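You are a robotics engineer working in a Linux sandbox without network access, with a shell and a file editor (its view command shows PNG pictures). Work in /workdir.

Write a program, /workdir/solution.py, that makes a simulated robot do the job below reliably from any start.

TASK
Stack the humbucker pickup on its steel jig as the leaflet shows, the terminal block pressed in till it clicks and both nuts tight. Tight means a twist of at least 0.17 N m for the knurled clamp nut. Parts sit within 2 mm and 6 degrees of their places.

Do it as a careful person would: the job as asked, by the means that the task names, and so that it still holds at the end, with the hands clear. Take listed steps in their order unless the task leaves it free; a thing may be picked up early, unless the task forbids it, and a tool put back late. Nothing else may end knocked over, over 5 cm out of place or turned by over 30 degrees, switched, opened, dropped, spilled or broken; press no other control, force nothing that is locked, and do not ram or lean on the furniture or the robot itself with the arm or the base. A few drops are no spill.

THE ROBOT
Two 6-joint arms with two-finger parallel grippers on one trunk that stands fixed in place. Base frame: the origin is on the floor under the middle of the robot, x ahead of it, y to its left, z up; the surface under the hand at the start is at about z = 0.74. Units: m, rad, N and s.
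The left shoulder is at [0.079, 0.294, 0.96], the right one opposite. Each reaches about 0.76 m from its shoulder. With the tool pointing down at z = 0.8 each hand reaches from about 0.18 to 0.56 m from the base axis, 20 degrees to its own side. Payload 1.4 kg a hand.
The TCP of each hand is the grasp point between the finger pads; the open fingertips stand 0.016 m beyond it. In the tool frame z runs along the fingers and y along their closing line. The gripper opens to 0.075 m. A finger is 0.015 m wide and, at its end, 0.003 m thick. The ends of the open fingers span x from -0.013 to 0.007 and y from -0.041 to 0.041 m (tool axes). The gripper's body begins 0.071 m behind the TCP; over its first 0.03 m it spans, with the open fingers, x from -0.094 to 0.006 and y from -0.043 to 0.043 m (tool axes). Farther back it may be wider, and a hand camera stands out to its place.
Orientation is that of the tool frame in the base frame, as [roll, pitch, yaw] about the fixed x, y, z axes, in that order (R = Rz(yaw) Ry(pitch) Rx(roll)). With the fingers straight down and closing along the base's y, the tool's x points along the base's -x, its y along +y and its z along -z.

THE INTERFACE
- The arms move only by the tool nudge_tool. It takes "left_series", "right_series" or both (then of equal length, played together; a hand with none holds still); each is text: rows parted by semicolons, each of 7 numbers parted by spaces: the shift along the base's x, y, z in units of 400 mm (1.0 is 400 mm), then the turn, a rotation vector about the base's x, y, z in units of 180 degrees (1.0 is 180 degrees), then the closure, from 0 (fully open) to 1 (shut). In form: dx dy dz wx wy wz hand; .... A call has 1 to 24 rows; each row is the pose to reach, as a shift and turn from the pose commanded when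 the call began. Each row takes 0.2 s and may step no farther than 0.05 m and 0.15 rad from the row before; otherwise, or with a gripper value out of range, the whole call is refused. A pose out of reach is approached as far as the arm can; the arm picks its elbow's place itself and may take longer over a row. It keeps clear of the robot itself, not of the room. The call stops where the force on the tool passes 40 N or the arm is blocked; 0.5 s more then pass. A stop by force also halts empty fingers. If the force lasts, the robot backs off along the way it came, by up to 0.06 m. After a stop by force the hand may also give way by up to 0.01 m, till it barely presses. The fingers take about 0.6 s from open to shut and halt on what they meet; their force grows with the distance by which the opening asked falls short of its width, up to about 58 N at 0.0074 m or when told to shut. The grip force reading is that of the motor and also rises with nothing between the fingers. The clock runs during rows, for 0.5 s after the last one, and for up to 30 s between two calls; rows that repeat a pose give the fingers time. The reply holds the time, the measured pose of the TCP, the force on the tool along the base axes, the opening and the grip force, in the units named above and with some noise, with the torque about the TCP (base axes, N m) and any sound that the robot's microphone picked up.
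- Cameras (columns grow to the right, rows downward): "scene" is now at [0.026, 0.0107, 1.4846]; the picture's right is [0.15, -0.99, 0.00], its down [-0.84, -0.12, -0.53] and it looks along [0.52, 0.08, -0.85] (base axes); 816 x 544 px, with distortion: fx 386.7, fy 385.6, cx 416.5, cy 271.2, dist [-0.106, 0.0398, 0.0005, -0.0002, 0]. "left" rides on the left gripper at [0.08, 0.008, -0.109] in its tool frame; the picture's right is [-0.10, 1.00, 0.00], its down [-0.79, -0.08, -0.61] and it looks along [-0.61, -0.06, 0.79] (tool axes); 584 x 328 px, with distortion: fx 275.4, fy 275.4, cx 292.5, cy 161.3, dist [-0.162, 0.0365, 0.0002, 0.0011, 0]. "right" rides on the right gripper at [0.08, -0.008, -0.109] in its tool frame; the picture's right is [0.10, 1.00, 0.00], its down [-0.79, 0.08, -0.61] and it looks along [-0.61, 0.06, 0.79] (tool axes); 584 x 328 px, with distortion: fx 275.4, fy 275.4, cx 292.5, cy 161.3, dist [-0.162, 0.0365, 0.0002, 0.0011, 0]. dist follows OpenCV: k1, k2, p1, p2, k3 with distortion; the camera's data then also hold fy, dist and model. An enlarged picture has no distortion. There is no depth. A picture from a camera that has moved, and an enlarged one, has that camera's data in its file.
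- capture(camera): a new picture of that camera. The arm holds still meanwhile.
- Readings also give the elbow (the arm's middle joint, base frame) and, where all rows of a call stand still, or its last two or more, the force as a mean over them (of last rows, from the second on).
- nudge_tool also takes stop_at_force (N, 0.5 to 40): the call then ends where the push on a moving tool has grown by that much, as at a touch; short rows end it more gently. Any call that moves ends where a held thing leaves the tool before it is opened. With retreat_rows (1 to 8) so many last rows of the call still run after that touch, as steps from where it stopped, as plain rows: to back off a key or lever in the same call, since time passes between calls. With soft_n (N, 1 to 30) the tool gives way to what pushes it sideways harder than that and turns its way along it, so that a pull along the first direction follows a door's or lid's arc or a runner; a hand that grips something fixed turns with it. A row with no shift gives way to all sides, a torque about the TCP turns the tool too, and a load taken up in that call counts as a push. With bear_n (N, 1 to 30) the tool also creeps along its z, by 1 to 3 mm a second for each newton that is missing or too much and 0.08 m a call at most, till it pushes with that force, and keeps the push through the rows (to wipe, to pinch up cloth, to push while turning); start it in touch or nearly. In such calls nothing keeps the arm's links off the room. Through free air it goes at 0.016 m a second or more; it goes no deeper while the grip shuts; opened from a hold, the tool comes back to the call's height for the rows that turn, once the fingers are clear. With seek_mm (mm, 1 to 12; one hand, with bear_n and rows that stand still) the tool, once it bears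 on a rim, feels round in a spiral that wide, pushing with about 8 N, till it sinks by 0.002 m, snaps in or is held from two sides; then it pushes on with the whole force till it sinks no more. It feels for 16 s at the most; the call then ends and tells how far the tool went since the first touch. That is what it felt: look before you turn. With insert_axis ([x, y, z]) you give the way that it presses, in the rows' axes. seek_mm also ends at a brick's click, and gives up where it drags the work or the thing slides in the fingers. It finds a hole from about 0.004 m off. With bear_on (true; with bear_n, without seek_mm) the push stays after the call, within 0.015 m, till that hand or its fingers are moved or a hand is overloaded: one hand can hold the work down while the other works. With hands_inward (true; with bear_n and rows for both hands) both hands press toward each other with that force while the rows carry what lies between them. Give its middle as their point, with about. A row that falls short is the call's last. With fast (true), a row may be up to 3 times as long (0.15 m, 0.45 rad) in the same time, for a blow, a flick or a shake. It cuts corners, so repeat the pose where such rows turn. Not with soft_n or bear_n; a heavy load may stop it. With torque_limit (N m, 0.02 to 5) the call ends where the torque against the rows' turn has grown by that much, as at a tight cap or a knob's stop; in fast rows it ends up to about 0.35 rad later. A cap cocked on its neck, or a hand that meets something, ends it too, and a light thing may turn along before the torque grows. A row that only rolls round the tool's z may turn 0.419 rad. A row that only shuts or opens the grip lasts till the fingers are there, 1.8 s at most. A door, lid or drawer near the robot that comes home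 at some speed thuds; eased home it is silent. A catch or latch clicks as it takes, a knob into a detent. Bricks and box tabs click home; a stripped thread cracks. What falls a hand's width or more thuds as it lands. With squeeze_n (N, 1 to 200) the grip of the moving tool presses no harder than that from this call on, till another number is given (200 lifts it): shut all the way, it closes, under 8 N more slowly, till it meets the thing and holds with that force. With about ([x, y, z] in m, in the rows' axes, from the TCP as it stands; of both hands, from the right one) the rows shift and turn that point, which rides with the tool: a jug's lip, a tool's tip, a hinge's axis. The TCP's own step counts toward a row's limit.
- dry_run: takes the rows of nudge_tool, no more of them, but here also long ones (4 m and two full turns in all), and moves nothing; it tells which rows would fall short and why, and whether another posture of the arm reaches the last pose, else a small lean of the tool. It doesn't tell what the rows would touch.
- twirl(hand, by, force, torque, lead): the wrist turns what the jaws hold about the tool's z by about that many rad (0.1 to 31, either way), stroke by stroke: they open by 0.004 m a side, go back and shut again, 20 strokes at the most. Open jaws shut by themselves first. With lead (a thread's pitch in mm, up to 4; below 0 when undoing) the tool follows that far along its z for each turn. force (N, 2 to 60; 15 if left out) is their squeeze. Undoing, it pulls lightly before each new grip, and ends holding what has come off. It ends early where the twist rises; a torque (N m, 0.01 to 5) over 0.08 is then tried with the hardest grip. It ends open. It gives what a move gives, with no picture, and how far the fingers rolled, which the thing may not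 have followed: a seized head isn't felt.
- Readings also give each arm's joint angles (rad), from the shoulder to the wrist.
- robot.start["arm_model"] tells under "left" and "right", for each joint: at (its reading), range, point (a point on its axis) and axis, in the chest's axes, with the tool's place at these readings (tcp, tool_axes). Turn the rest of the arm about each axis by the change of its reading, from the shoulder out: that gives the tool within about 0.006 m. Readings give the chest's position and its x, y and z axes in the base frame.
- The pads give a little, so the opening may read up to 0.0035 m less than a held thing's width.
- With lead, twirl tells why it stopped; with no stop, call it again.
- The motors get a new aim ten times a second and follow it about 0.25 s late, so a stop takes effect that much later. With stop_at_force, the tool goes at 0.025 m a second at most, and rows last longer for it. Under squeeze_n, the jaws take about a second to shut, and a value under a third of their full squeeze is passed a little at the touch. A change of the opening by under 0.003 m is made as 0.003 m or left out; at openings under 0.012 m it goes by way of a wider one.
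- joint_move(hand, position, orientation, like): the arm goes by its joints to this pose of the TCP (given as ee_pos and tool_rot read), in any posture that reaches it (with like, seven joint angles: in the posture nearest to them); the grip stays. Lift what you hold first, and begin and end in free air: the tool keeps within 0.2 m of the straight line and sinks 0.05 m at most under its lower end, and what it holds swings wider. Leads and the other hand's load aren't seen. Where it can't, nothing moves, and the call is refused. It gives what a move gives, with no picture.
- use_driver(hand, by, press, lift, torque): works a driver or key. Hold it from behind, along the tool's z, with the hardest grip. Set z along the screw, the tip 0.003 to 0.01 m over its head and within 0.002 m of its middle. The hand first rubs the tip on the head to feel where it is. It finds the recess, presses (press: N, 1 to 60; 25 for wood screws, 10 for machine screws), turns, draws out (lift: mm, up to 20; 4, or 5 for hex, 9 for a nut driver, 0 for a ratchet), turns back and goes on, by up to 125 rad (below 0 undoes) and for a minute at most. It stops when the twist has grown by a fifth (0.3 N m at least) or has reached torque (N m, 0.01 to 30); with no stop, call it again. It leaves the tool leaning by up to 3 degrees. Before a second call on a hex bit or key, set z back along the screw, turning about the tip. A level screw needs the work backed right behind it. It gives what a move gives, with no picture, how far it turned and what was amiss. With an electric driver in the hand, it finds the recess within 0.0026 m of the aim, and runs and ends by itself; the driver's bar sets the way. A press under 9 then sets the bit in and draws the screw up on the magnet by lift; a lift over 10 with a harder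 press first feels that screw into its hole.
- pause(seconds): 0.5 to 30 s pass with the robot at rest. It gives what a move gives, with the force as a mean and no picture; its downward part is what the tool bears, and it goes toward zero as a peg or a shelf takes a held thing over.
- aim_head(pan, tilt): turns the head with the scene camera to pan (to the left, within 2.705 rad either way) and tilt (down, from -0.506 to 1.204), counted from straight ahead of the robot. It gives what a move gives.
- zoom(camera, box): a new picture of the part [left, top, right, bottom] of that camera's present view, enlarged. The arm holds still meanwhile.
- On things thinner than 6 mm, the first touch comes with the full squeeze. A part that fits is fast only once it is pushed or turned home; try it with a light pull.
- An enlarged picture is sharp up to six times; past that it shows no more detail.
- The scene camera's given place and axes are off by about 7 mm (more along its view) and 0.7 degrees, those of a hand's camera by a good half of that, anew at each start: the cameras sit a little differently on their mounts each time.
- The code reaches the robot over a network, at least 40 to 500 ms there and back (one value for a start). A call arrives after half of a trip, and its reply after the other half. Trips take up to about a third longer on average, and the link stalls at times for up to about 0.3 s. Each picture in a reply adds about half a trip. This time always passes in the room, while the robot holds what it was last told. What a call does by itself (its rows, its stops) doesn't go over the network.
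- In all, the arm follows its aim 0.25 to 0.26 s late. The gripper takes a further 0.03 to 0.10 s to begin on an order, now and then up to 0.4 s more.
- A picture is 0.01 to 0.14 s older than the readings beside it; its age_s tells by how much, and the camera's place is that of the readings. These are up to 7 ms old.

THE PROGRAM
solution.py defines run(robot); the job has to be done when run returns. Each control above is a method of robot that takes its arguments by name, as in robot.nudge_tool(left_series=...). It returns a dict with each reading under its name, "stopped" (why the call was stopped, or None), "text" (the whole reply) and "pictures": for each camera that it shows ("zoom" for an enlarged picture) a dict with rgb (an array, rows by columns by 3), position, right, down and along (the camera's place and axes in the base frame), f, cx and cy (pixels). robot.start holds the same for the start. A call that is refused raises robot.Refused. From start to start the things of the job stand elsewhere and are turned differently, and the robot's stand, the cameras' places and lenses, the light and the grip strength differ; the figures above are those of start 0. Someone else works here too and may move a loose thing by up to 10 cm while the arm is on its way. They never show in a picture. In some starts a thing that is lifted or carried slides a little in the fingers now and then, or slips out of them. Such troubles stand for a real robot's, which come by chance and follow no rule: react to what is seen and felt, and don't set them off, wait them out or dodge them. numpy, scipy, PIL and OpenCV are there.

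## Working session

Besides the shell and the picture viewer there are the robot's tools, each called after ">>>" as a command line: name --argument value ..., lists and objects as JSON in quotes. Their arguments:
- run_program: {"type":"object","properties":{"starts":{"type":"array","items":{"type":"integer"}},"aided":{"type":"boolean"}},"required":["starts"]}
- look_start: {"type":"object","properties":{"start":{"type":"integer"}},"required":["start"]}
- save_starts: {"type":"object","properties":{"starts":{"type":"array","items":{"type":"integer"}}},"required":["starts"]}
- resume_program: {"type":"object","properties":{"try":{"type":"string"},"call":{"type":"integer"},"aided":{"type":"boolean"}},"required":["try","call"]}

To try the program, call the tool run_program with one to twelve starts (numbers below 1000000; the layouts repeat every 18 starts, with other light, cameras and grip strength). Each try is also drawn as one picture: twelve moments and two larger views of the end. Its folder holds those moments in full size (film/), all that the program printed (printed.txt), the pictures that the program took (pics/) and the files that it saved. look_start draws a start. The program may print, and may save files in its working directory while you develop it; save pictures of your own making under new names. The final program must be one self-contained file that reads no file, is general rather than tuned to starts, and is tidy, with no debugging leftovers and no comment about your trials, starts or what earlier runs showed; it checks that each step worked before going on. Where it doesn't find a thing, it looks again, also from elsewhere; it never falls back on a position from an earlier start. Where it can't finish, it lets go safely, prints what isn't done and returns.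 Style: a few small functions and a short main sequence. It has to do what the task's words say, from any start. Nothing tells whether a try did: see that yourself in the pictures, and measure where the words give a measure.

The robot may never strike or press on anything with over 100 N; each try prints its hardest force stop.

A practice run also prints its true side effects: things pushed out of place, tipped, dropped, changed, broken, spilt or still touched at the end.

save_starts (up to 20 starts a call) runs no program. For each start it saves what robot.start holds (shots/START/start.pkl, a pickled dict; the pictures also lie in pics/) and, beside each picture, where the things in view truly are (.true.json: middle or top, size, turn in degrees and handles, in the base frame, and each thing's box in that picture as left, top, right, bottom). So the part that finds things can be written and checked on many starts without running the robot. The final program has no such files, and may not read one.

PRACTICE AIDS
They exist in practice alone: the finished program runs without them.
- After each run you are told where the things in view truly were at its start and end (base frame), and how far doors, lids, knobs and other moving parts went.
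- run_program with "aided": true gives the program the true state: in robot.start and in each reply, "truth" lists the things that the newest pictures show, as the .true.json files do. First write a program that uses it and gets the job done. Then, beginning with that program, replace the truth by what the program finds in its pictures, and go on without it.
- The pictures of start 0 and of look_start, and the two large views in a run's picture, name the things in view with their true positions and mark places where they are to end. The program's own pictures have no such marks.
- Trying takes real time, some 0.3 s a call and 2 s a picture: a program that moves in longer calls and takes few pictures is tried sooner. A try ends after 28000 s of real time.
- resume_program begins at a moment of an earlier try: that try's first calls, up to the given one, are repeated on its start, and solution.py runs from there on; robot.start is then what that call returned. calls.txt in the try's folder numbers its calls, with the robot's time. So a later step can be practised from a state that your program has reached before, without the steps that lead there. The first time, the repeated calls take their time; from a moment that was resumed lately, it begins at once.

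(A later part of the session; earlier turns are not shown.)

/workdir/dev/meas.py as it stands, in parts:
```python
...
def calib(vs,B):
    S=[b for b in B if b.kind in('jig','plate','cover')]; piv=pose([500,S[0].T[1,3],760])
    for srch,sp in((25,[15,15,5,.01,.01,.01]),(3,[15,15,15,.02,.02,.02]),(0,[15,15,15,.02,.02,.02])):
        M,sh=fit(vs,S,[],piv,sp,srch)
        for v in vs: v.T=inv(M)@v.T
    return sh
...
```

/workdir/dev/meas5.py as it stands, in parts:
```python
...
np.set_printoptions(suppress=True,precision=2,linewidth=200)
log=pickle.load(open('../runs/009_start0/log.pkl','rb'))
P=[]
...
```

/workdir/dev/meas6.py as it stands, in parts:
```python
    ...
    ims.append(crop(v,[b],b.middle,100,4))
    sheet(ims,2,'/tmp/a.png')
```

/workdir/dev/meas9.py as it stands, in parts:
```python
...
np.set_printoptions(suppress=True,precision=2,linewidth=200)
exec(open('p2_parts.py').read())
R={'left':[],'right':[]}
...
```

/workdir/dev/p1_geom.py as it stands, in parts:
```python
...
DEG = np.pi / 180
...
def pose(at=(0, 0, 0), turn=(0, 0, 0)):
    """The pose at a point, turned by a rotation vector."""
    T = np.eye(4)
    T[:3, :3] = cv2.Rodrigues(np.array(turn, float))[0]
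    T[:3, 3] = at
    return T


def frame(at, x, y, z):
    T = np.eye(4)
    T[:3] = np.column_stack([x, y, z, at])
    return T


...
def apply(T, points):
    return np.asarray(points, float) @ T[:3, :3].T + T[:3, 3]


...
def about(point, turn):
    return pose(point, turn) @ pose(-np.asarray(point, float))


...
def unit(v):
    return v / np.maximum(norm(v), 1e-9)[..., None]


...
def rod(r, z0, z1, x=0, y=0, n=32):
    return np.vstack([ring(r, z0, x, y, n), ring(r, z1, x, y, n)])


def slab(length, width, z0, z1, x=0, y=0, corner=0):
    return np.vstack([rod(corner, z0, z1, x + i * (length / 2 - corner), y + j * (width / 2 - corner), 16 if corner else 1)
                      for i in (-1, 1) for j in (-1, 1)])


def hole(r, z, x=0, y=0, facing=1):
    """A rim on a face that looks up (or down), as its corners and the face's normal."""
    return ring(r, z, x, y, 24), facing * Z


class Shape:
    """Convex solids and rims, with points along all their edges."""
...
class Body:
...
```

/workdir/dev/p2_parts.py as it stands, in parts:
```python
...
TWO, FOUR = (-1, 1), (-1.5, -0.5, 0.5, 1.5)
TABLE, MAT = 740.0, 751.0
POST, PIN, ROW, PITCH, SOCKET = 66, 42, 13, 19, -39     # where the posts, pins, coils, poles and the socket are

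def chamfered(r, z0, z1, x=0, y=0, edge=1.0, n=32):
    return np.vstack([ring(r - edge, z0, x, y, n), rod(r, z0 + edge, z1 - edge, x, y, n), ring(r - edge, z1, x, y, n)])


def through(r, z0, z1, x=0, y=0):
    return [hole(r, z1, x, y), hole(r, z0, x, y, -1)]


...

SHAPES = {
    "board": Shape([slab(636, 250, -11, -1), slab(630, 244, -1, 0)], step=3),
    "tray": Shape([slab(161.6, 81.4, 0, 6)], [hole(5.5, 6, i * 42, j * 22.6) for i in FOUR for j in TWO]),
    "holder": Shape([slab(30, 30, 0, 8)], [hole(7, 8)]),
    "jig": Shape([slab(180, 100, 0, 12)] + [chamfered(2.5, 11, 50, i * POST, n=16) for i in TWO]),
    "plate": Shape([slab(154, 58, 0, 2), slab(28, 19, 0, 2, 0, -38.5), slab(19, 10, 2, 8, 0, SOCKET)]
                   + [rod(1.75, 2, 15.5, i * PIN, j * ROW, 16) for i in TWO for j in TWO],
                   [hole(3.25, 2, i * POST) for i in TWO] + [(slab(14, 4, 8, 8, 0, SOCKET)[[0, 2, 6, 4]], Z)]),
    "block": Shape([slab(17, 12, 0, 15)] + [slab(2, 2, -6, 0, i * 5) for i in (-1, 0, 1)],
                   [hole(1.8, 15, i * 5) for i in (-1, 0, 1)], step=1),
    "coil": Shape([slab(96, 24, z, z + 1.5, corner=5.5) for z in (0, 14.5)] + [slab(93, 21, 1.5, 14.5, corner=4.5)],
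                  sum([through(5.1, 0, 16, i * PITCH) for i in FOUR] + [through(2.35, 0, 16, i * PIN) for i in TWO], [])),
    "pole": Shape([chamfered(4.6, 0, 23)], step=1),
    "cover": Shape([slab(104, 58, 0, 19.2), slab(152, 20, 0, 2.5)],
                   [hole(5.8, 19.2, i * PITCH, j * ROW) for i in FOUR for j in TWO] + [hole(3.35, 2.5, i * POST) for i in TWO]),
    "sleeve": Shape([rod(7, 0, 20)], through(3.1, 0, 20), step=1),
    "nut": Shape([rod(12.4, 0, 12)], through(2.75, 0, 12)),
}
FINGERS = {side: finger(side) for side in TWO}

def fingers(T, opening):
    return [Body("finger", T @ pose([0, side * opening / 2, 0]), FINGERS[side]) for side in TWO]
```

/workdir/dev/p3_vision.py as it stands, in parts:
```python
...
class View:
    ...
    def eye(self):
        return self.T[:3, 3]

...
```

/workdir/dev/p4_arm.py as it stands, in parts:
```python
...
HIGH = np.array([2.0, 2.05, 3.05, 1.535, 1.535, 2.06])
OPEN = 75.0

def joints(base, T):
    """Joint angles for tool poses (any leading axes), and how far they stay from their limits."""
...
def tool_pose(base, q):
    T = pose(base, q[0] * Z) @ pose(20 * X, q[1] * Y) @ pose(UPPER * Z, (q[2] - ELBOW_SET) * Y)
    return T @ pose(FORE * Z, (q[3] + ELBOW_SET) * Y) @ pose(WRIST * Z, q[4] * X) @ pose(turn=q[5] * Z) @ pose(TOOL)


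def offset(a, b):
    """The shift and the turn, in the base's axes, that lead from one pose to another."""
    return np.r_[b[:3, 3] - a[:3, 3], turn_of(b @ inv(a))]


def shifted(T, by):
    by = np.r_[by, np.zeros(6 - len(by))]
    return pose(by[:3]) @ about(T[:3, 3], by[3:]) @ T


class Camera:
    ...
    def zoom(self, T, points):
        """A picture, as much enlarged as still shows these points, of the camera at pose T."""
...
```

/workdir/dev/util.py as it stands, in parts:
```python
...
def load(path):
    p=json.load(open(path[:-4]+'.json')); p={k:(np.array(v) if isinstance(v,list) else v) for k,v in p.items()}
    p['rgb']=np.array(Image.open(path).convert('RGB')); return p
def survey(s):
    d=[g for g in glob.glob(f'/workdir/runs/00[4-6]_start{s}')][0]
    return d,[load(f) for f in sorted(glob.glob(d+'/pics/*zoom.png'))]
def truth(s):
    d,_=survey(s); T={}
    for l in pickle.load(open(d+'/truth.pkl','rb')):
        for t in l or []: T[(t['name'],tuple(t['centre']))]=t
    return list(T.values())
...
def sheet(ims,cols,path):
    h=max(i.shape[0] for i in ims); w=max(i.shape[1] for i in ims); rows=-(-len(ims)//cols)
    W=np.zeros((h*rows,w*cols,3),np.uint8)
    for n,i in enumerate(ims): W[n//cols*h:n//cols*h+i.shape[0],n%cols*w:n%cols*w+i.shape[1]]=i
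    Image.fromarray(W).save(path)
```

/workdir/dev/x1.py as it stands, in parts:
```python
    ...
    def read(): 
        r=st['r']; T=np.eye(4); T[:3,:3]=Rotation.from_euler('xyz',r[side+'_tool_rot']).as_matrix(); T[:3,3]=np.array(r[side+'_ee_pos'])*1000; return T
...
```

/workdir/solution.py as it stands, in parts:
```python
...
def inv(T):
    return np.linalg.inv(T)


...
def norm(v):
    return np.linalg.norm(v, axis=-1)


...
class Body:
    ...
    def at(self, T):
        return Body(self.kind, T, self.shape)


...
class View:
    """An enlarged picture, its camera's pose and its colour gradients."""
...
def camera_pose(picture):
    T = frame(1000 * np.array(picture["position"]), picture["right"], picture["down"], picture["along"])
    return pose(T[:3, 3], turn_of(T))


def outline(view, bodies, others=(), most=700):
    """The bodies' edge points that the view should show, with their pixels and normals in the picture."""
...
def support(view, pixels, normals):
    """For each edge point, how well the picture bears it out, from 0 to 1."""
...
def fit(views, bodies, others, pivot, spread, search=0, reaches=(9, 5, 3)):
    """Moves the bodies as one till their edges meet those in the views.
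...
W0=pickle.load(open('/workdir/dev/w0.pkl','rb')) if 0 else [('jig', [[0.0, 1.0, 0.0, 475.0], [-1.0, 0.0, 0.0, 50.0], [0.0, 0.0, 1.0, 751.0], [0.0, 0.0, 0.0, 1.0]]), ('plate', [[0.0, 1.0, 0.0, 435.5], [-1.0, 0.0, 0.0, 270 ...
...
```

```bash
cd /workdir/dev; python - <<'E'
s=open('p2_parts.py').read()
a=s.index('SHAPES = {'); b=s.index('FINGERS =')
s=s[:a]+'''SHAPES = {
    "board": Shape([slab(636, 250, -11, -1), slab(630, 244, -1, 0)], step=3),
    "tray": Shape([slab(161.6, 81.4, 0, 6)], [hole(5.5, 6, i * 42, j * 22.6) for i in FOUR for j in TWO]),
    "holder": Shape([slab(30, 30, 0, 8)], [hole(7, 8)]),
    "jig": Shape([slab(180, 100, 0, 12)] + [chamfered(2.5, 11, 50, i * POST, n=16) for i in TWO]),
    "plate": Shape([slab(154, 58, 0, 2), slab(28, 19, 0, 2, 0, -38.5), slab(18, 10.5, 2, 6.5, 0, SOCKET)]
                   + [chamfered(1.75, 1, 15.5, i * PIN, j * ROW, 0.8, 16) for i in TWO for j in TWO],
                   [hole(3.25, 2, i * POST) for i in TWO] + [(slab(12, 4.2, 6.5, 6.5, 0, SOCKET)[[0, 2, 6, 4]], Z)]),
    "block": Shape([slab(16.6, 10, 0, 14)] + [slab(2, 2, -4.5, 0, i * 4.5) for i in (-1, 0, 1)],
                   [hole(1.8, 14, i * 5) for i in (-1, 0, 1)], step=1),
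    "coil": Shape([slab(96, 24, z, z + 1.5, corner=5.5) for z in (0, 14.5)] + [slab(93, 21, 1.5, 14.5, corner=4.5)],
                  sum([through(5.1, 0, 16, i * PITCH) for i in FOUR] + [through(2.35, 0, 16, i * PIN) for i in TWO], [])),
    "pole": Shape([chamfered(4.7, 0, 23, edge=1.2)], step=1),
    "cover": Shape([slab(104, 58, 0, 19.2), slab(152, 20, 0, 2.5)],
                   [hole(5.8, 19.2, i * PITCH, j * ROW) for i in FOUR for j in TWO] + [hole(3.35, 2.5, i * POST) for i in TWO]),
    "sleeve": Shape([rod(7, 0, 20)], through(2.9, 0, 20), step=1),
    "nut": Shape([rod(12.4, 2, 12)], through(2.75, 2, 12)),
}
'''+s[b:]
s=s.replace("66, 42, 13, 19, -39 ","66, 42, 13, 19, -40 ")
open('p2_parts.py','w').write(s)
E
cat > p5_plan.py <<'E'


# ---------------------------------------------------------------- choosing grips

PAD = 10 * Z                        # the point between the pads that goes to a part's grip point
ROOMS = np.array([1, 3, 6, 10, 16])  # by how much the height maps are widened
HALF_TURN = [np.eye(4), pose(turn=np.pi * Z)]
ROUND = [pose(turn=a * DEG * Z) for a in range(0, 360, 10)]


def both_ways_up(turns, height):
    return turns + [T @ about(height / 2 * Z, np.pi * X) for T in turns]


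def grips(width, axis, points):
    """Tool poses all round a closing axis, in the part's frame, each with its width and its cost."""
    across = np.cross(axis, [1, 1, 1]) * [abs(axis[1]), abs(axis[2]), abs(axis[0])]
    across = unit(across)
    return [(pose(point, a * DEG * axis) @ frame((0, 0, 0), np.cross(way * axis, across), way * axis, across) @ pose(-PAD),
             width, cost) for *point, cost in points for way in TWO for a in range(0, 360, 5)]


# For each kind: its grips, the turns that leave it the same, how much higher it may be taken and how far it may drop.
HANDLING = {
    "plate": (grips(58, Y, [(x, 0, 3.5, 0) for x in (-25, 25)]), HALF_TURN[:1], 1.5, 8),
    "block": (grips(16.6, X, [(0, 0, 8.5, 0)]) + grips(10, Y, [(0, 0, 8.5, 0.5)]), HALF_TURN, 5, 3),
    "coil": (grips(24, Y, [(x, 0, 13.5, abs(x) / 15) for x in (-30, -15, 0, 15, 30)]), both_ways_up(HALF_TURN, 16), 2, 11),
    "pole": (grips(9.4, Y, [(0, 0, 17, 0)]), both_ways_up(ROUND, 23), 5, 10),
    "cover": (grips(58, Y, [(x, 0, 12, abs(x) / 15) for x in (-30, -15, 0, 15, 30)]), HALF_TURN, 4, 5),
    "sleeve": (grips(14, Y, [(0, 0, 14, 0)]), both_ways_up(ROUND, 20), 4, 10),
    "nut": (grips(24.8, Y, [(0, 0, 9, 0)]), ROUND, 3, 0),
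}


def hand_points():
    """Points on the outside of the hand: place, side, whether the finger's opening moves it, and the room it needs."""
    rows = []
    for z in (16, 12, 7, 0, -10, -22, -36, -52):
        far, thick = -5 - 0.88 * (16 - z), np.interp(z, [-66, -10, 16], [28, 7.2, 2.8])
        rows += [(x, side * y, z, side, opens, (z < 0) + (z < -30)) for side in TWO for x in (far, far / 2 + 3, 6)
                 for y, opens in ((0, 0), (0, 1), (thick, 1))]
    rows += [(x, y, -71, 0, 0, 3) for x in np.linspace(-94, 6, 5) for y in np.linspace(-45, 45, 4)]
    rows += [(x, y, z, 0, 0, 2) for x, z in ((72, -99), (92, -108), (104, -126), (20, -166)) for y in (-22, 0, 22)]
    rows += [(-100, y, z, 0, 0, 3) for y in (-45, 0, 45) for z in (-100, -166)]
    return np.array(rows, float)


class Ground:
    """Height maps of the table with these bodies on it, in steps of 1 mm."""
    corner, hand = np.array([100, -600]), hand_points()

    def __init__(self, bodies):
        heights = np.full((1400, 800), TABLE, np.float32)
        solids = [apply(body.T, corners) for body in bodies for corners in body.shape.solids]
        for corners in sorted(solids, key=lambda c: c[:, 2].max()):
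            cv2.fillConvexPoly(heights, cv2.convexHull((corners[:, :2] - self.corner).round().astype(np.int32)), corners[:, 2].max())
        self.maps = np.stack([cv2.dilate(heights, cv2.getStructuringElement(cv2.MORPH_ELLIPSE, (2 * r + 1,) * 2)) for r in ROOMS])

    def height(self, points, room=0):
        x, y = np.moveaxis((points[..., :2] - self.corner + 0.5).astype(int), -1, 0)
        return self.maps[room, y.clip(0, 1399), x.clip(0, 799)]

    def rise(self, T, width, gap, more=0):
        """How far the hand at these poses has to rise to be clear, its fingers a gap away from the part."""
        side, opens, room = self.hand[:, 3], self.hand[:, 4], self.hand[:, 5].astype(int)
        out = side * (np.asarray(width)[..., None] / 2 + opens * gap)
        points = self.hand[:, :3] @ T[..., :3, :3].swapaxes(-1, -2) + T[..., None, :3, 3] + out[..., None] * T[..., None, :3, 1]
        return (self.height(points, room + more) + ROOMS[room] - points[..., 2]).max(-1)


def tool_costs(arm, ground, T, width, may_rise):
    """How awkward it is for an arm to come down to each of these tool poses; infinite where it can't."""
    cost = np.full(T.shape[:-2], np.inf)
    ok = T[..., 2, 2] < -0.4
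    margin = np.minimum(arm.margin(T[ok]), arm.margin(pose(50 * Z) @ T[ok]))
    ok[ok], margin = margin > 0.04, margin[margin > 0.04]
    T, width = T[ok], np.broadcast_to(width, ok.shape)[ok]
    rise = ground.rise(T, width, 3).clip(0)
    cramped = (ground.rise(T, width, 6, 1) - rise).clip(0, 12)
    tilt = np.hypot(np.arctan2(-T[:, 2, 0], -T[:, 2, 2]) - 5 * DEG, 2 * np.arcsin(T[:, 2, 1]))
    cost[ok] = np.where(rise <= may_rise, (tilt / 0.45) ** 2 + 0.15 / margin + 0.2 * rise + 0.2 * cramped, np.inf)
    return cost


def grip_costs(arms, ground, kind, T, may_rise):
    """For each arm and grip, the cost of holding a part at pose T, and the part's pose, of the equal ones, that gives it."""
    G, width, _ = (np.array(column) for column in zip(*HANDLING[kind][0]))
    equal = T @ np.array(HANDLING[kind][1])
    costs = np.array([tool_costs(arm, ground, equal[:, None] @ G, width, may_rise) for arm in arms])
    return costs.min(1), equal[costs.argmin(1)]
E
cat > t_plan.py <<'E'
import pickle,time,sys
for f in ('p1_geom','p2_parts','p3_vision','p4_arm','p5_plan'): exec(open(f+'.py').read())
np.set_printoptions(suppress=True,precision=1,linewidth=200)
class A:
    def __init__(s,y): s.base=np.array([60,y,960.])
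    def margin(s,T): return joints(s.base,T)[1]
arms=[A(300),A(-300)]
W=[Body({'square':'holder'}.get(k,k),T) for k,T in pickle.load(open('w0.pkl','rb'))]
jig=[b for b in W if b.kind=='jig'][0]; print(jig.T)
goal={'plate':(0,0,12),'coil':(0,13,14),'cover':(0,0,14),'pole':(28,13,14),'sleeve':(66,0,16.5),'nut':(66,0,50)}
for b in W:
    if b.kind not in goal: continue
    t=time.time(); g=Ground([c for c in W if c is not b]); c1,P1=grip_costs(arms,g,b.kind,b.T,HANDLING[b.kind][2]); c2,P2=grip_costs(arms,g,b.kind,jig.T@pose(goal[b.kind]),HANDLING[b.kind][3])
    c=c1+c2+np.array([x[2] for x in HANDLING[b.kind][0]]); a,i=np.unravel_index(c.argmin(),c.shape); G=HANDLING[b.kind][0][i][0]
    print(b.kind,b.T[:3,3],'pick',c1.min(1),'put',c2.min(1),'both',c.min(1),'q',joints(arms[a].base,P1[a,i]@G)[0]/DEG,joints(arms[a].base,P2[a,i]@G)[0]/DEG,round(time.time()-t,2))
E
python t_plan.py
```

```text
[[  0.   1.   0. 475.]
 [ -1.   0.   0.  50.]
 [  0.   0.   1. 751.]
 [  0.   0.   0.   1.]]
plate [435.5 270.  760. ] pick [0.2 3.6] put [1.2 1.5] both [1.4 8. ] q [ -5.2  36.6 105.1  37.9   5.   84.8] [-31.5  58.   64.2  55.1   4.3  58.4] 0.14
coil [604.6 295.2 751. ] pick [0.4 inf] put [0.4 0.7] both [1.2 inf] q [-0.4 63.6 54.5 41.9  0.9  2.4] [-28.4  54.6  67.9  47.7  17.5  60.1] 0.15
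pole [494.7 189.2 751. ] pick [0.3 2.6] put [0.4 0.6] both [0.7 4.6] q [-14.3  45.3  88.1  31.6  -0.1  -0.3] [-33.   58.3  60.1  46.6  -0.8  -2.9] 0.19
pole [404.1  42.1 751. ] pick [0.2 0.3] put [0.4 0.6] both [0.7 1. ] q [-36.8  41.7  94.6  28.7   0.3   1.2] [-33.   58.3  60.1  46.6  -0.8  -2.9] 0.2
pole [ 496.3 -183.7  751. ] pick [2.4 0.3] put [0.4 0.6] both [4.3 0.9] q [14.9 45.9 87.  32.2 -1.  -3.8] [36.9 67.1 43.  54.9 -0.8 -3. ] 0.2
pole [ 513.5 -274.8  740. ] pick [inf 0.3] put [0.4 0.6] both [inf  1.] q [  2.9  50.4  80.7  44.4 -14.3 -72.4] [36.9 67.1 43.  54.9 -0.8 -3. ] 0.18
coil [525.1 290.3 751. ] pick [0.3 inf] put [0.4 0.7] both [0.8 inf] q [  0.4  53.5  72.9  52.9 -10.  -86.4] [-31.6  60.5  56.2  58.    8.5  58. ] 0.14
pole [404.1 -10.4 751. ] pick [0.3 0.3] put [0.4 0.6] both [0.8 0.9] q [-42.   48.3  82.5  34.3   1.3   4.8] [-33.   58.3  60.1  46.6  -0.8  -2.9] 0.25
pole [406.2 -67.6 751. ] pick [0.4 0.2] put [0.4 0.6] both [0.8 0.9] q [-46.7  57.9  64.1  43.    0.4   1.4] [-33.   58.3  60.1  46.6  -0.8  -2.9] 0.22
pole [500.3 -74.7 751. ] pick [0.9 0.3] put [0.4 0.6] both [1.7 1. ] q [27.1 55.3 69.2 40.6  1.3  4.8] [36.9 67.1 43.  54.9 -0.8 -3. ] 0.2
cover [ 555. -160.  751.] pick [inf 0.5] put [0.3 0.6] both [inf 1.5] q [ 13.8  63.4  54.3  56.2 -19.1 -72. ] [ 38.6  67.7  42.9  56.6 -15.5 -49.6] 0.11
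sleeve [641.  158.3 751. ] pick [1.2 inf] put [0.5 0.4] both [2.3 inf] q [-13.7  68.2  48.   33.8   0.1   0.2] [-37.   47.   85.1  18.    1.5   2.6] 0.16
sleeve [590.4  86.  751. ] pick [0.9 2.7] put [0.5 0.4] both [1.6 5.2] q [-22.   65.9  51.1  38.1   0.1   0.1] [-37.1  50.8  76.3  28.    1.2   2.6] 0.15
nut [552.2 207.3 751. ] pick [0.4 inf] put [0.5 0.5] both [0.9 inf] q [-10.7  57.6  66.7  40.7  -0.7  -2.7] [-37.3  60.2  49.9  54.9   0.7   2.6] 0.13
```

```bash
cd /workdir/dev; python - <<'E'
s=open('p4_arm.py').read()
s+='''

def eased(length):
    """Shares of a way that is so many full rows long, slow at both ends."""
    n = int(np.ceil(1.6 * length)) + 1
    return (1 - np.cos(np.pi * np.arange(1, n + 1) / n)) / 2


def rows_for(step, mm=45):
    return max(norm(step[:3]) / mm, norm(step[3:]) / 0.135)


def glide(a, b, mm=45):
    step = offset(a, b)
    return [shifted(a, step * share) for share in eased(rows_for(step, mm))]


class Arm:
    """An arm with its hand and camera. Its poses are true ones: the readings, set right by what the camera has seen."""

    def __init__(self, robot, side):
        self.robot, self.side, self.camera = robot, side, Camera(robot, side)
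        points = 1000 * (np.array(robot.start["arm_model"][side]["point"]) + robot.start["chest position"])
        self.base = np.r_[points[0, :2], points[1, 2]]
        self.note(robot.start)
        self.mount = inv(self.read) @ camera_pose(robot.start["pictures"][side])
        self.aim, self.asked = self.read, OPEN
        self.error, self.sag = np.zeros(6), np.zeros(6)     # from the reading to the truth, from the aim to the reading
        self.errors, self.held = [], None

    def note(self, reply):
        self.reply = reply
        self.read = pose(1000 * np.array(reply[self.side + "_ee_pos"]))
        self.read[:3, :3] = Rotation.from_euler("xyz", reply[self.side + "_tool_rot"]).as_matrix()
        self.opening = 1000 * reply[self.side + "_gripper_width"]

    @property
    def tool(self):
        return shifted(self.read, self.error)

    def margin(self, T):
        return joints(self.base, T)[1]

    def aim_for(self, T):
        return shifted(T, -self.error - self.sag)

    def play(self, aims, **options):
        """Sends the hand through these aims; tells whether it got to the end."""
        for first in range(0, len(aims), 24):
            rows = [[*offset(self.aim, aim) / np.repeat([400, np.pi], 3), 1 - self.asked / OPEN] for aim in aims[first:first + 24]]
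            series = ";".join(" ".join(f"{value:.6f}" for value in row) for row in rows)
            self.note(self.robot.nudge_tool(**{self.side + "_series": series}, **options))
            if self.reply["stopped"] or "bear_n" in options:
                self.aim = shifted(self.read, -self.sag)
                return not self.reply["stopped"]
            self.aim = aims[first:first + 24][-1]
        return True

    def shaken(self, aim, rows=10, size=0.012):
        """Aims that shake the joints out of their friction, less and less, round this aim."""
        q = joints(self.base, aim)[0]
        back = inv(tool_pose(self.base, q)) @ aim
        return [tool_pose(self.base, q + (-1) ** i * a * np.array([1, 1, -1.5, 1.5, 1.5, 2])) @ back
                for i, a in enumerate(np.linspace(size, 0, rows))]

    def go(self, T, before=(), mm=30):
        """Goes straight to a pose, after the aims before, and comes to rest there free of friction."""
        aim = self.aim_for(T)
        if self.play([*before, *glide(before[-1] if before else self.aim, aim, mm), *self.shaken(aim)]):
            self.sag = offset(self.aim, self.read)

    def grip(self, opening, **options):
        self.asked = float(np.clip(opening, 0, OPEN))
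        self.play([self.aim], **options)

    def own(self):
        """The fingers and what they hold, as bodies."""
        return fingers(self.tool, self.opening) + ([self.held.at(self.tool @ self.held.T)] if self.held else [])

    def above(self, T):
        """The pose over T at which the hand and its load pass over everything."""
        points = np.vstack([Ground.hand[:, :3]] + ([apply(self.held.T, self.held.shape.corners)] if self.held else []))
        return pose(max(0, SAFE - apply(T, points)[:, 2].min()) * Z) @ T

    def travel(self, T):
        """Goes up, across by the joints, and down to a pose."""
        up = self.aim_for(self.above(self.tool))
        if self.errors:
            weights = np.array([(rows_for(offset(at, T)) + 0.3 + 0.02 * age) ** -3 for age, (at, _) in enumerate(self.errors[::-1])])
            self.error = weights[::-1] @ [error for _, error in self.errors] / weights.sum()
        a, b = joints(self.base, np.array([up, self.aim_for(self.above(T))]))[0]
        way = [tool_pose(self.base, a + (b - a) * share) for share in np.linspace(0, 1, 11)]
        length = 10 * max(rows_for(offset(p, q), 42) for p, q in zip(way, way[1:]))
        across = [self.above(tool_pose(self.base, a + (b - a) * share)) for share in eased(length)]
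        self.go(T, glide(self.aim, up, 30) + across)

    def calibrate(self):
        """Finds the camera's true place on the hand from how it sees the fingers."""
        for opening in (OPEN, 35):
            self.grip(opening)
            view = self.camera.zoom(self.mount, [[6, side * (opening / 2 + 12), z] for side in TWO for z in (26, -20)])
            spread, search = ([3, 3, 3], 9) if opening == OPEN else ([0.15, 0.15, 0.15], 0)
            motion, _ = fit([view], fingers(np.eye(4), self.opening), [], np.eye(4), spread + [0.002] * 3, search, (9, 5, 3, 3))
            self.mount = inv(motion) @ self.mount

    def look(self, points, scene, sure=False):
        """A picture round these points, with the hand's true pose found from the known bodies in it."""
        view = self.camera.zoom(self.tool @ self.mount, points)
        tool, own = self.tool, self.own()
        spread, search = ([0.7] * 3 + [0.004] * 3, 0) if sure else ([3] * 3 + [0.015] * 3, 6)
        motion, share = fit([view], scene, own, tool, spread, search)
        for roll in range(-6, 7, 2) if share < 0.5 or not self.errors else ():
            start = about(tool[:3, 3], roll * DEG * view.T[:3, 2])
            for search in (25, 3):
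                step, found = fit([view], [b.at(start @ b.T) for b in scene], own, tool, [6] * 3 + [0.05] * 3, search, (9, 6, 4, 3))
                start = step @ start
            if found > share + 0.03:
                motion, share = start, found
        if share > 0.35:
            self.error = offset(self.read, inv(motion) @ tool)
            self.errors.append((self.tool, self.error))
        view.T, view.share = self.tool @ self.mount, share
        return view
'''
s=s.replace("OPEN = 75.0","OPEN, SAFE = 75.0, 820.0")
open('p4_arm.py','w').write(s)
E
cat > dbg.py <<'E'


# ---------------------------------------------------------------- development only
import pickle, os, base64, zlib, time
np.set_printoptions(suppress=True, precision=1, linewidth=220)
LOG, CALLS = [], [0]
def f1(v): return "[" + " ".join(f"{x:.1f}" for x in v) + "]"
def f6(v): return f1(v[:3]) + f1(np.asarray(v[3:]) / DEG)
class Tap:
    def __init__(self, robot): self.robot, self.start, self.Refused = robot, robot.start, robot.Refused
    def __getattr__(self, name):
        def call(**k):
            r = getattr(self.robot, name)(**k); CALLS[0] += 1
            LOG.append((name, k, {**r, "pictures": {c: {a: b for a, b in p.items() if a != "rgb"} for c, p in r.get("pictures", {}).items()}}))
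            if r.get("stopped") or "sound" in r.get("text", "").lower() or "heard" in r.get("text", "").lower():
                print("  !", CALLS[0], r.get("stopped"), [l for l in r["text"].split("\n") if not l.startswith(("left_", "right_", "chest", "head", "t:"))])
            return r
        return call
SEEN = []
def shot(view, bodies, label=""):
    SEEN.append((CALLS[0], label, view.T.copy(), [(b.kind, b.T.copy(), [k for k, v in FINGERS.items() if v is b.shape]) for b in bodies]))
def save():
    pickle.dump((LOG, SEEN), open("log.pkl", "wb"))
E
cat > build.py <<'E'
import sys,pickle,numpy as np
parts=sys.argv[1:]
src=''.join(open(f'/workdir/dev/{p}.py').read() for p in parts)
if '%W0%' in src: src=src.replace('%W0%',repr([(k,np.round(T,4).tolist()) for k,T in pickle.load(open('/workdir/dev/w0b.pkl','rb'))]))
compile(src,'s','exec'); open('/workdir/solution.py','w').write(src); print(len(src.split('\n')),'lines')
E
python - <<'E'
from meas import *
exec(open('p2_parts.py').read())
B=[Body({'square':'holder'}.get(k,k),T) for k,T in pickle.load(open('w0.pkl','rb'))]
d,ps=survey(0); vs=[view(p) for p in ps]; calib(vs,B)
def best(kind,c,mk,yaws):
    r=[]
    for yaw in yaws:
        b=Body(kind,pose(c,yaw*DEG*Z)@mk); M,sh=fit(vs,[b],[],pose(c),[3,3,.01,.001,.001,.2],8); r.append((sh,M@b.T))
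    sh,T=max(r,key=lambda x:x[0]); print(kind,sh,T[:3,3]); B.append(Body(kind,T))
best('block',[629,248.6,756],pose(turn=90*DEG*X)@pose([0,0,-7]),range(0,360,20))
best('nut',[612,210,751],np.eye(4),[0])
t=[t for t in truth(0) if t['tilt']]; print(t)
best('pole',np.array(t[0]['centre'])*1000,pose(turn=90*DEG*X)@pose([0,0,-11.5]),range(0,180,20))
pickle.dump([(b.kind,b.T) for b in B],open('w0b.pkl','wb'))
E
cat > x2.py <<'E'

def world0(): return [Body(k,np.array(T)) for k,T in %W0%]
def tool_at(p,az,t): return pose(p,az*DEG*Z)@pose(turn=(180-t)*DEG*Y)
def around(p,r): return np.array(p)+r*np.array([[1,1,0],[1,-1,0],[-1,1,0],[-1,-1,0]])
def run(robot):
    robot=Tap(robot); W=world0()
    try:
        a=Arm(robot,'left'); m=a.mount.copy(); a.calibrate(); print('mount',f6(offset(m,a.mount)))
        F=lambda:f1(a.reply['left_contact_force'])
        a.travel(tool_at([470,170,850],-10,10)); v=a.look(around([470,170,751],130),W); print('err',f6(a.error),round(v.share,2),'sag',f6(a.sag)); shot(v,W+a.own())
        a.grip(0)
        T=tool_at([450,165,751+16+15],-10,10)
        for i in range(3):
            a.go(T); v=a.look(around([460,165,751],70),W,i>0); print('off',f6(offset(T,a.tool)),'err',f6(a.error),round(v.share,2),'sag',f6(a.sag),F()); shot(v,W+a.own())
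        aim=a.aim
        for d in (6,12,15,18,21,24,27,30,24,18,12,0):
            a.play([pose(-d*Z)@aim]*3); print(d,f1(offset(T,a.tool)[:3]),F())
            if d in (18,30): e=a.error; v=a.look(around([460,165,751],70),W,True); print('  seen',f6(offset(T,a.tool)),'lowest',apply(a.own()[0].T,a.own()[0].shape.corners)[:,2].min().round(1)); a.error=e
        for size in (0,.004,.008):
            out=[]
            for k in range(3):
                a.go(T); p=a.tool; aim=a.aim
                rows=[a.shaken(pose(-10*(i+1)/8*Z)@aim,2,size*(-1)**i)[0] for i in range(8)]+[pose(-10*Z)@aim]
                a.play(rows); out.append(f1(offset(p,a.tool)[:3]))
            print('descent',size,out)
        for opts in (dict(stop_at_force=4),dict(stop_at_force=10)):
            a.go(T); a.play([pose(-3*(i+1)*Z)@a.aim for i in range(10)],**opts); print(opts,f1(offset(T,a.tool)[:3]),F())
        a.go(pose(-11*Z)@T); a.play([a.aim]*10,bear_n=5); print('bear',f1(offset(T,a.tool)[:3]),F(),a.reply['t']); print(a.reply['text'][-300:])
        a.go(T); print('back',f1(offset(T,a.tool)[:3]),f6(a.sag))
    finally: save()
E
python build.py p1_geom p2_parts p3_vision p4_arm p5_plan dbg x2
```

```text
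Traceback (most recent call last):
  File "<stdin>", line 3, in <module>
  File "<string>", line 123, in __init__
KeyError: 'holder'
Traceback (most recent call last):
  File "/workdir/dev/build.py", line 4, in <module>
    if '%W0%' in src: src=src.replace('%W0%',repr([(k,np.round(T,4).tolist()) for k,T in pickle.load(open('/workdir/dev/w0b.pkl','rb'))]))
                                                                                                     ~~~~^^^^^^^^^^^^^^^^^^^^^^^^^^^^^
FileNotFoundError: [Errno 2] No such file or directory: '/workdir/dev/w0b.pkl'
```

>>> run_program --starts '[18,36]'

```text
start 18: the program ran to its end; ended at 122 s after 86 calls; force stops 0; side effects: none; picture: runs/011_start18/film.png
truly, at the start (base frame, m): potting jig middle [0.475, 0.05, 0.776], turned -90.0 degrees; pickup base plate middle [0.426, 0.27, 0.768], turned -90.0 degrees; pickup coil middle [0.604, 0.295, 0.759], turned -3.0 degrees; pole piece middle [0.495, 0.189, 0.762], turned 76.0 degrees; pole piece middle [0.405, 0.042, 0.762], turned -178.0 degrees; pole piece middle [0.497, -0.184, 0.762], turned -171.0 degrees; pickup coil middle [0.525, 0.29, 0.759], turned -93.0 degrees; pole piece middle [0.405, -0.011, 0.762], turned 153.0 degrees; pole piece middle [0.407, -0.068, 0.762], turned -48.0 degrees; pole piece middle [0.383, -0.16, 0.745], turned 91.0 degrees; pole piece middle [0.501, -0.075, 0.762], turned 122.0 degrees; pickup cover middle [0.555, -0.16, 0.761], turned -93.0 degrees; clamp sleeve middle [0.64, 0.158, 0.761], turned -34.0 degrees; clamp sleeve middle [0.59, 0.086, 0.761], turned -22.0 degrees; knurled clamp nut middle [0.552, 0.207, 0.757], turned 102.0 degrees; knurled clamp nut middle [0.61, 0.207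, 0.757], turned 45.0 degrees
truly, at the end (base frame, m): potting jig middle [0.475, 0.05, 0.776], turned -90.0 degrees; pickup base plate middle [0.426, 0.27, 0.768], turned -90.0 degrees; pickup coil middle [0.604, 0.295, 0.759], turned -3.0 degrees; pole piece middle [0.495, 0.189, 0.762], turned 76.0 degrees; pole piece middle [0.405, 0.042, 0.762], turned -178.0 degrees; pole piece middle [0.497, -0.184, 0.762], turned -171.0 degrees; pickup coil middle [0.525, 0.29, 0.759], turned -93.0 degrees; pole piece middle [0.405, -0.011, 0.762], turned 153.0 degrees; pole piece middle [0.407, -0.068, 0.762], turned -48.0 degrees; pole piece middle [0.383, -0.16, 0.745], turned 91.0 degrees; pole piece middle [0.501, -0.075, 0.762], turned 122.0 degrees; pickup cover middle [0.555, -0.16, 0.761], turned -93.0 degrees; clamp sleeve middle [0.64, 0.158, 0.761], turned -34.0 degrees; clamp sleeve middle [0.59, 0.086, 0.761], turned -22.0 degrees; knurled clamp nut middle [0.552, 0.207, 0.757], turned 102.0 degrees; knurled clamp nut middle [0.61, 0.207, 0.757], turned 45.0 degrees
[0.6306491365123715, 0.07694799263824514, 1.7950697106605913, 1.2615989515831865, -0.011006645502892383, 0.6271003780935736] [-0.632, 0.075, 0.0, 1.796, 1.262, 1.581, -0.628]
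plain mean [-0.   2.1 -1.2  0.   0.3 -0.1  0.1  1.6 -1.2] sd [1.2, 1.34, 2.12, 0.09, 0.39, 0.09, 1.14, 1.15, 1.9] true-read sd [0.18, 0.46, 0.33]
spiral mean [-0.1  2.9 -1.8  0.1  0.2 -0.1  0.   1.9 -1.8] sd [0.33, 0.42, 0.6, 0.04, 0.12, 0.05, 0.32, 0.29, 0.55] true-read sd [0.08, 0.34, 0.22]
joint mean [ 0.4  3.1 -0.7  0.2  0.  -0.2  0.4  2.2 -0.7] sd [0.5, 0.39, 0.57, 0.08, 0.07, 0.1, 0.53, 0.35, 0.69] true-read sd [0.09, 0.16, 0.16]
jointslow mean [ 0.9  3.1 -0.3  0.2 -0.1 -0.2  1.   2.2 -0.4] sd [0.18, 0.64, 0.73, 0.14, 0.08, 0.1, 0.16, 0.23, 0.75] true-read sd [0.1, 0.47, 0.06]
hold mean [ 0.6  3.8 -0.4  0.   0.1 -0.3  0.6  2.5 -0.4] sd [0.76, 1.12, 0.59, 0.06, 0.15, 0.06, 0.7, 0.53, 0.57] true-read sd [0.13, 0.6, 0.05]

start 36: the program ran to its end; ended at 117 s after 86 calls; force stops 0; side effects: none; picture: runs/011_start36/film.png
truly, at the start (base frame, m): potting jig middle [0.475, 0.05, 0.776], turned -90.0 degrees; pickup base plate middle [0.425, 0.27, 0.768], turned -90.0 degrees; pickup coil middle [0.604, 0.295, 0.759], turned -3.0 degrees; pole piece middle [0.495, 0.189, 0.762], turned 76.0 degrees; pole piece middle [0.405, 0.042, 0.762], turned -178.0 degrees; pole piece middle [0.497, -0.184, 0.762], turned -170.0 degrees; pole piece middle [0.514, -0.275, 0.751], turned 46.0 degrees; pickup coil middle [0.525, 0.29, 0.759], turned -93.0 degrees; pole piece middle [0.405, -0.011, 0.762], turned 153.0 degrees; pole piece middle [0.407, -0.068, 0.762], turned -48.0 degrees; pole piece middle [0.383, -0.16, 0.745], turned 91.0 degrees; pole piece middle [0.501, -0.075, 0.762], turned 122.0 degrees; pickup cover middle [0.555, -0.16, 0.761], turned -93.0 degrees; clamp sleeve middle [0.64, 0.158, 0.761], turned -34.0 degrees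; clamp sleeve middle [0.59, 0.086, 0.761], turned -22.0 degrees; knurled clamp nut middle [0.552, 0.207, 0.757], turned 102.0 degrees
truly, at the end (base frame, m): potting jig middle [0.475, 0.05, 0.776], turned -90.0 degrees; pickup base plate middle [0.425, 0.27, 0.768], turned -90.0 degrees; pickup coil middle [0.604, 0.295, 0.759], turned -3.0 degrees; pole piece middle [0.495, 0.189, 0.762], turned 76.0 degrees; pole piece middle [0.405, 0.042, 0.762], turned -178.0 degrees; pole piece middle [0.497, -0.184, 0.762], turned -170.0 degrees; pole piece middle [0.514, -0.275, 0.751], turned 46.0 degrees; pickup coil middle [0.525, 0.29, 0.759], turned -93.0 degrees; pole piece middle [0.405, -0.011, 0.762], turned 153.0 degrees; pole piece middle [0.407, -0.068, 0.762], turned -48.0 degrees; pole piece middle [0.383, -0.16, 0.745], turned 91.0 degrees; pole piece middle [0.501, -0.075, 0.762], turned 122.0 degrees; pickup cover middle [0.555, -0.16, 0.761], turned -93.0 degrees; clamp sleeve middle [0.64, 0.158, 0.761], turned -34.0 degrees; clamp sleeve middle [0.59, 0.086, 0.761], turned -22.0 degrees; knurled clamp nut middle [0.552, 0.207, 0.757], turned 102.0 degrees
[0.6277467159008896, 0.07248732009471592, 1.6081059317577344, 1.4502636207788508, -0.011483840634983358, 0.6242001146047282] [-0.628, 0.07, 0.0, 1.609, 1.45, 1.583, -0.625]
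plain mean [ 0.1  1.  -1.6  0.2 -0.  -0.  -0.3  0.7 -1.6] sd [0.74, 1.46, 1.71, 0.02, 0.18, 0.02, 0.71, 0.77, 1.59] true-read sd [0.07, 0.74, 0.16]
spiral mean [-0.1  2.7 -2.8  0.3  0.1  0.1 -0.5  2.2 -2.6] sd [0.45, 0.33, 0.85, 0.07, 0.09, 0.07, 0.54, 0.24, 0.84] true-read sd [0.18, 0.31, 0.17]
joint mean [ 0.6  3.  -1.7  0.3 -0.1  0.   0.2  2.6 -1.6] sd [0.61, 0.31, 0.55, 0.09, 0.19, 0.06, 0.58, 0.24, 0.58] true-read sd [0.06, 0.23, 0.09]
jointslow mean [ 0.5  3.9 -1.8  0.4 -0.1  0.2  0.   3.  -1.6] sd [0.85, 0.46, 0.89, 0.08, 0.14, 0.04, 0.86, 0.32, 0.8] true-read sd [0.08, 0.26, 0.12]
hold mean [ 1.7  4.  -0.8  0.3 -0.3  0.1  1.2  3.  -0.7] sd [0.91, 1.16, 1.08, 0.05, 0.14, 0.06, 0.9, 0.69, 0.95] true-read sd [0.17, 0.5, 0.17]
```

```bash
cd /workdir/dev
cat > lib.py <<'E'
import glob as _g
from util import *
for _f in sorted(_g.glob('/workdir/dev/p[0-9]_*.py')): exec(compile(open(_f).read(),_f,'exec'))
np.set_printoptions(suppress=True,precision=1,linewidth=220)
def f1(v): return "[" + " ".join(f"{x:.1f}" for x in v) + "]"
def f6(v): return f1(v[:3]) + f1(np.asarray(v[3:]) / DEG)
def draw(v,bodies,others=(),k=1,im=None):
    im=cv2.resize(v.rgb,None,fx=k,fy=k,interpolation=cv2.INTER_CUBIC) if im is None else im
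    if not bodies: return im
    P,uv,n=outline(v,bodies,others,most=2500); s=support(v,uv,n)
    for (u,w),q in zip(uv,s): cv2.circle(im,(int(((u+.5)*k-.5)*16),int(((w+.5)*k-.5)*16)),6,(0,255,0) if q>.3 else (255,0,255),-1,cv2.LINE_AA,4)
    return im
def calib(vs,B):
    S=[b for b in B if b.kind in('jig','plate','cover')]; piv=pose([500,S[0].T[1,3],760])
    for srch,sp in((25,[15,15,5,.01,.01,.01]),(3,[15,15,15,.02,.02,.02]),(0,[15,15,15,.02,.02,.02])):
        M,sh=fit(vs,S,[],piv,sp,srch)
        for v in vs: v.T=inv(M)@v.T
    return sh
def rundir(r): return sorted(_g.glob(f'/workdir/runs/{r}*'))[0]
def picture(d,n): return load(_g.glob(f'{d}/pics/{n:03d}_*.png')[0])
def bodies_of(rows): return [Body(k,T,FINGERS[s[0]] if s else None) for k,T,s in rows]
E
cat > show.py <<'E'
# show.py RUN [calls...|label:xx] : overlays of the recorded looks
from lib import *
import sys,os
d=rundir(sys.argv[1]); LOG,SEEN=pickle.load(open(d+'/log.pkl','rb'))
args=sys.argv[2:]; raw='raw' in args; args=[a for a in args if a!='raw']; k=1
if args and args[0][0]=='x': k=float(args[0][1:]); args=args[1:]
def want(n,label):
    for a in args:
        if '-' in a and a[0].isdigit():
            lo,hi=map(int,a.split('-'))
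            if lo<=n<=hi: return True
        elif a==str(n) or (not a.isdigit() and a in label): return True
    return not args
last={n:(n,l,T,r) for n,l,T,r in SEEN}; ims=[]
for n,label,T,rows in last.values():
    if not want(n,label): continue
    p=picture(d,n); v=View(p,T); im=draw(v,[] if raw else bodies_of(rows),k=k)
    if im.shape[1]<600*k: im=np.ascontiguousarray(im[::-1,::-1])
    else: im=cv2.resize(im,None,fx=.715,fy=.715,interpolation=cv2.INTER_AREA)
    cv2.putText(im,f'{n} {label}',(4,14),0,.5,(255,255,0),1,cv2.LINE_AA); ims.append(im)
if os.path.exists('/tmp/a.png'): os.remove('/tmp/a.png')
print(len(ims)); sheet(ims[:12],min(len(ims),3 if k==1 else 2 if k<2 else 1),'/tmp/a.png')
E
python - <<'E'
from lib import *
B=[Body({'square':'holder'}.get(k,k),T) for k,T in pickle.load(open('w0.pkl','rb'))]
d,ps=survey(0); vs=[View(p,camera_pose(p)) for p in ps]; calib(vs,B)
def best(kind,c,mk,yaws):
    r=[]
    for yaw in yaws:
        b=Body(kind,pose(c,yaw*DEG*Z)@mk); M,sh=fit(vs,[b],[],pose(c),[3,3,.01,.001,.001,.2],8); r.append((sh,M@b.T))
    sh,T=max(r,key=lambda x:x[0]); print(kind,sh,T[:3,3]); B.append(Body(kind,T))
best('block',[629,248.6,756],pose(turn=90*DEG*X)@pose([0,0,-7]),range(0,360,20))
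best('nut',[610,207,751],np.eye(4),[0])
best('pole',[383,-160,744.7],pose(turn=90*DEG*X)@pose([0,0,-11.5]),range(0,180,20))
pickle.dump([(b.kind,b.T) for b in B],open('w0b.pkl','wb'))
E
python build.py p1_geom p2_parts p3_vision p4_arm p5_plan dbg x2
```

```text
block 0.7664233576642335 [633.8 243.1 756. ]
nut 0.9956521739130435 [611.  207.2 751. ]
pole 0.6989247311827957 [ 372.  -158.2  744.7]
645 lines
```

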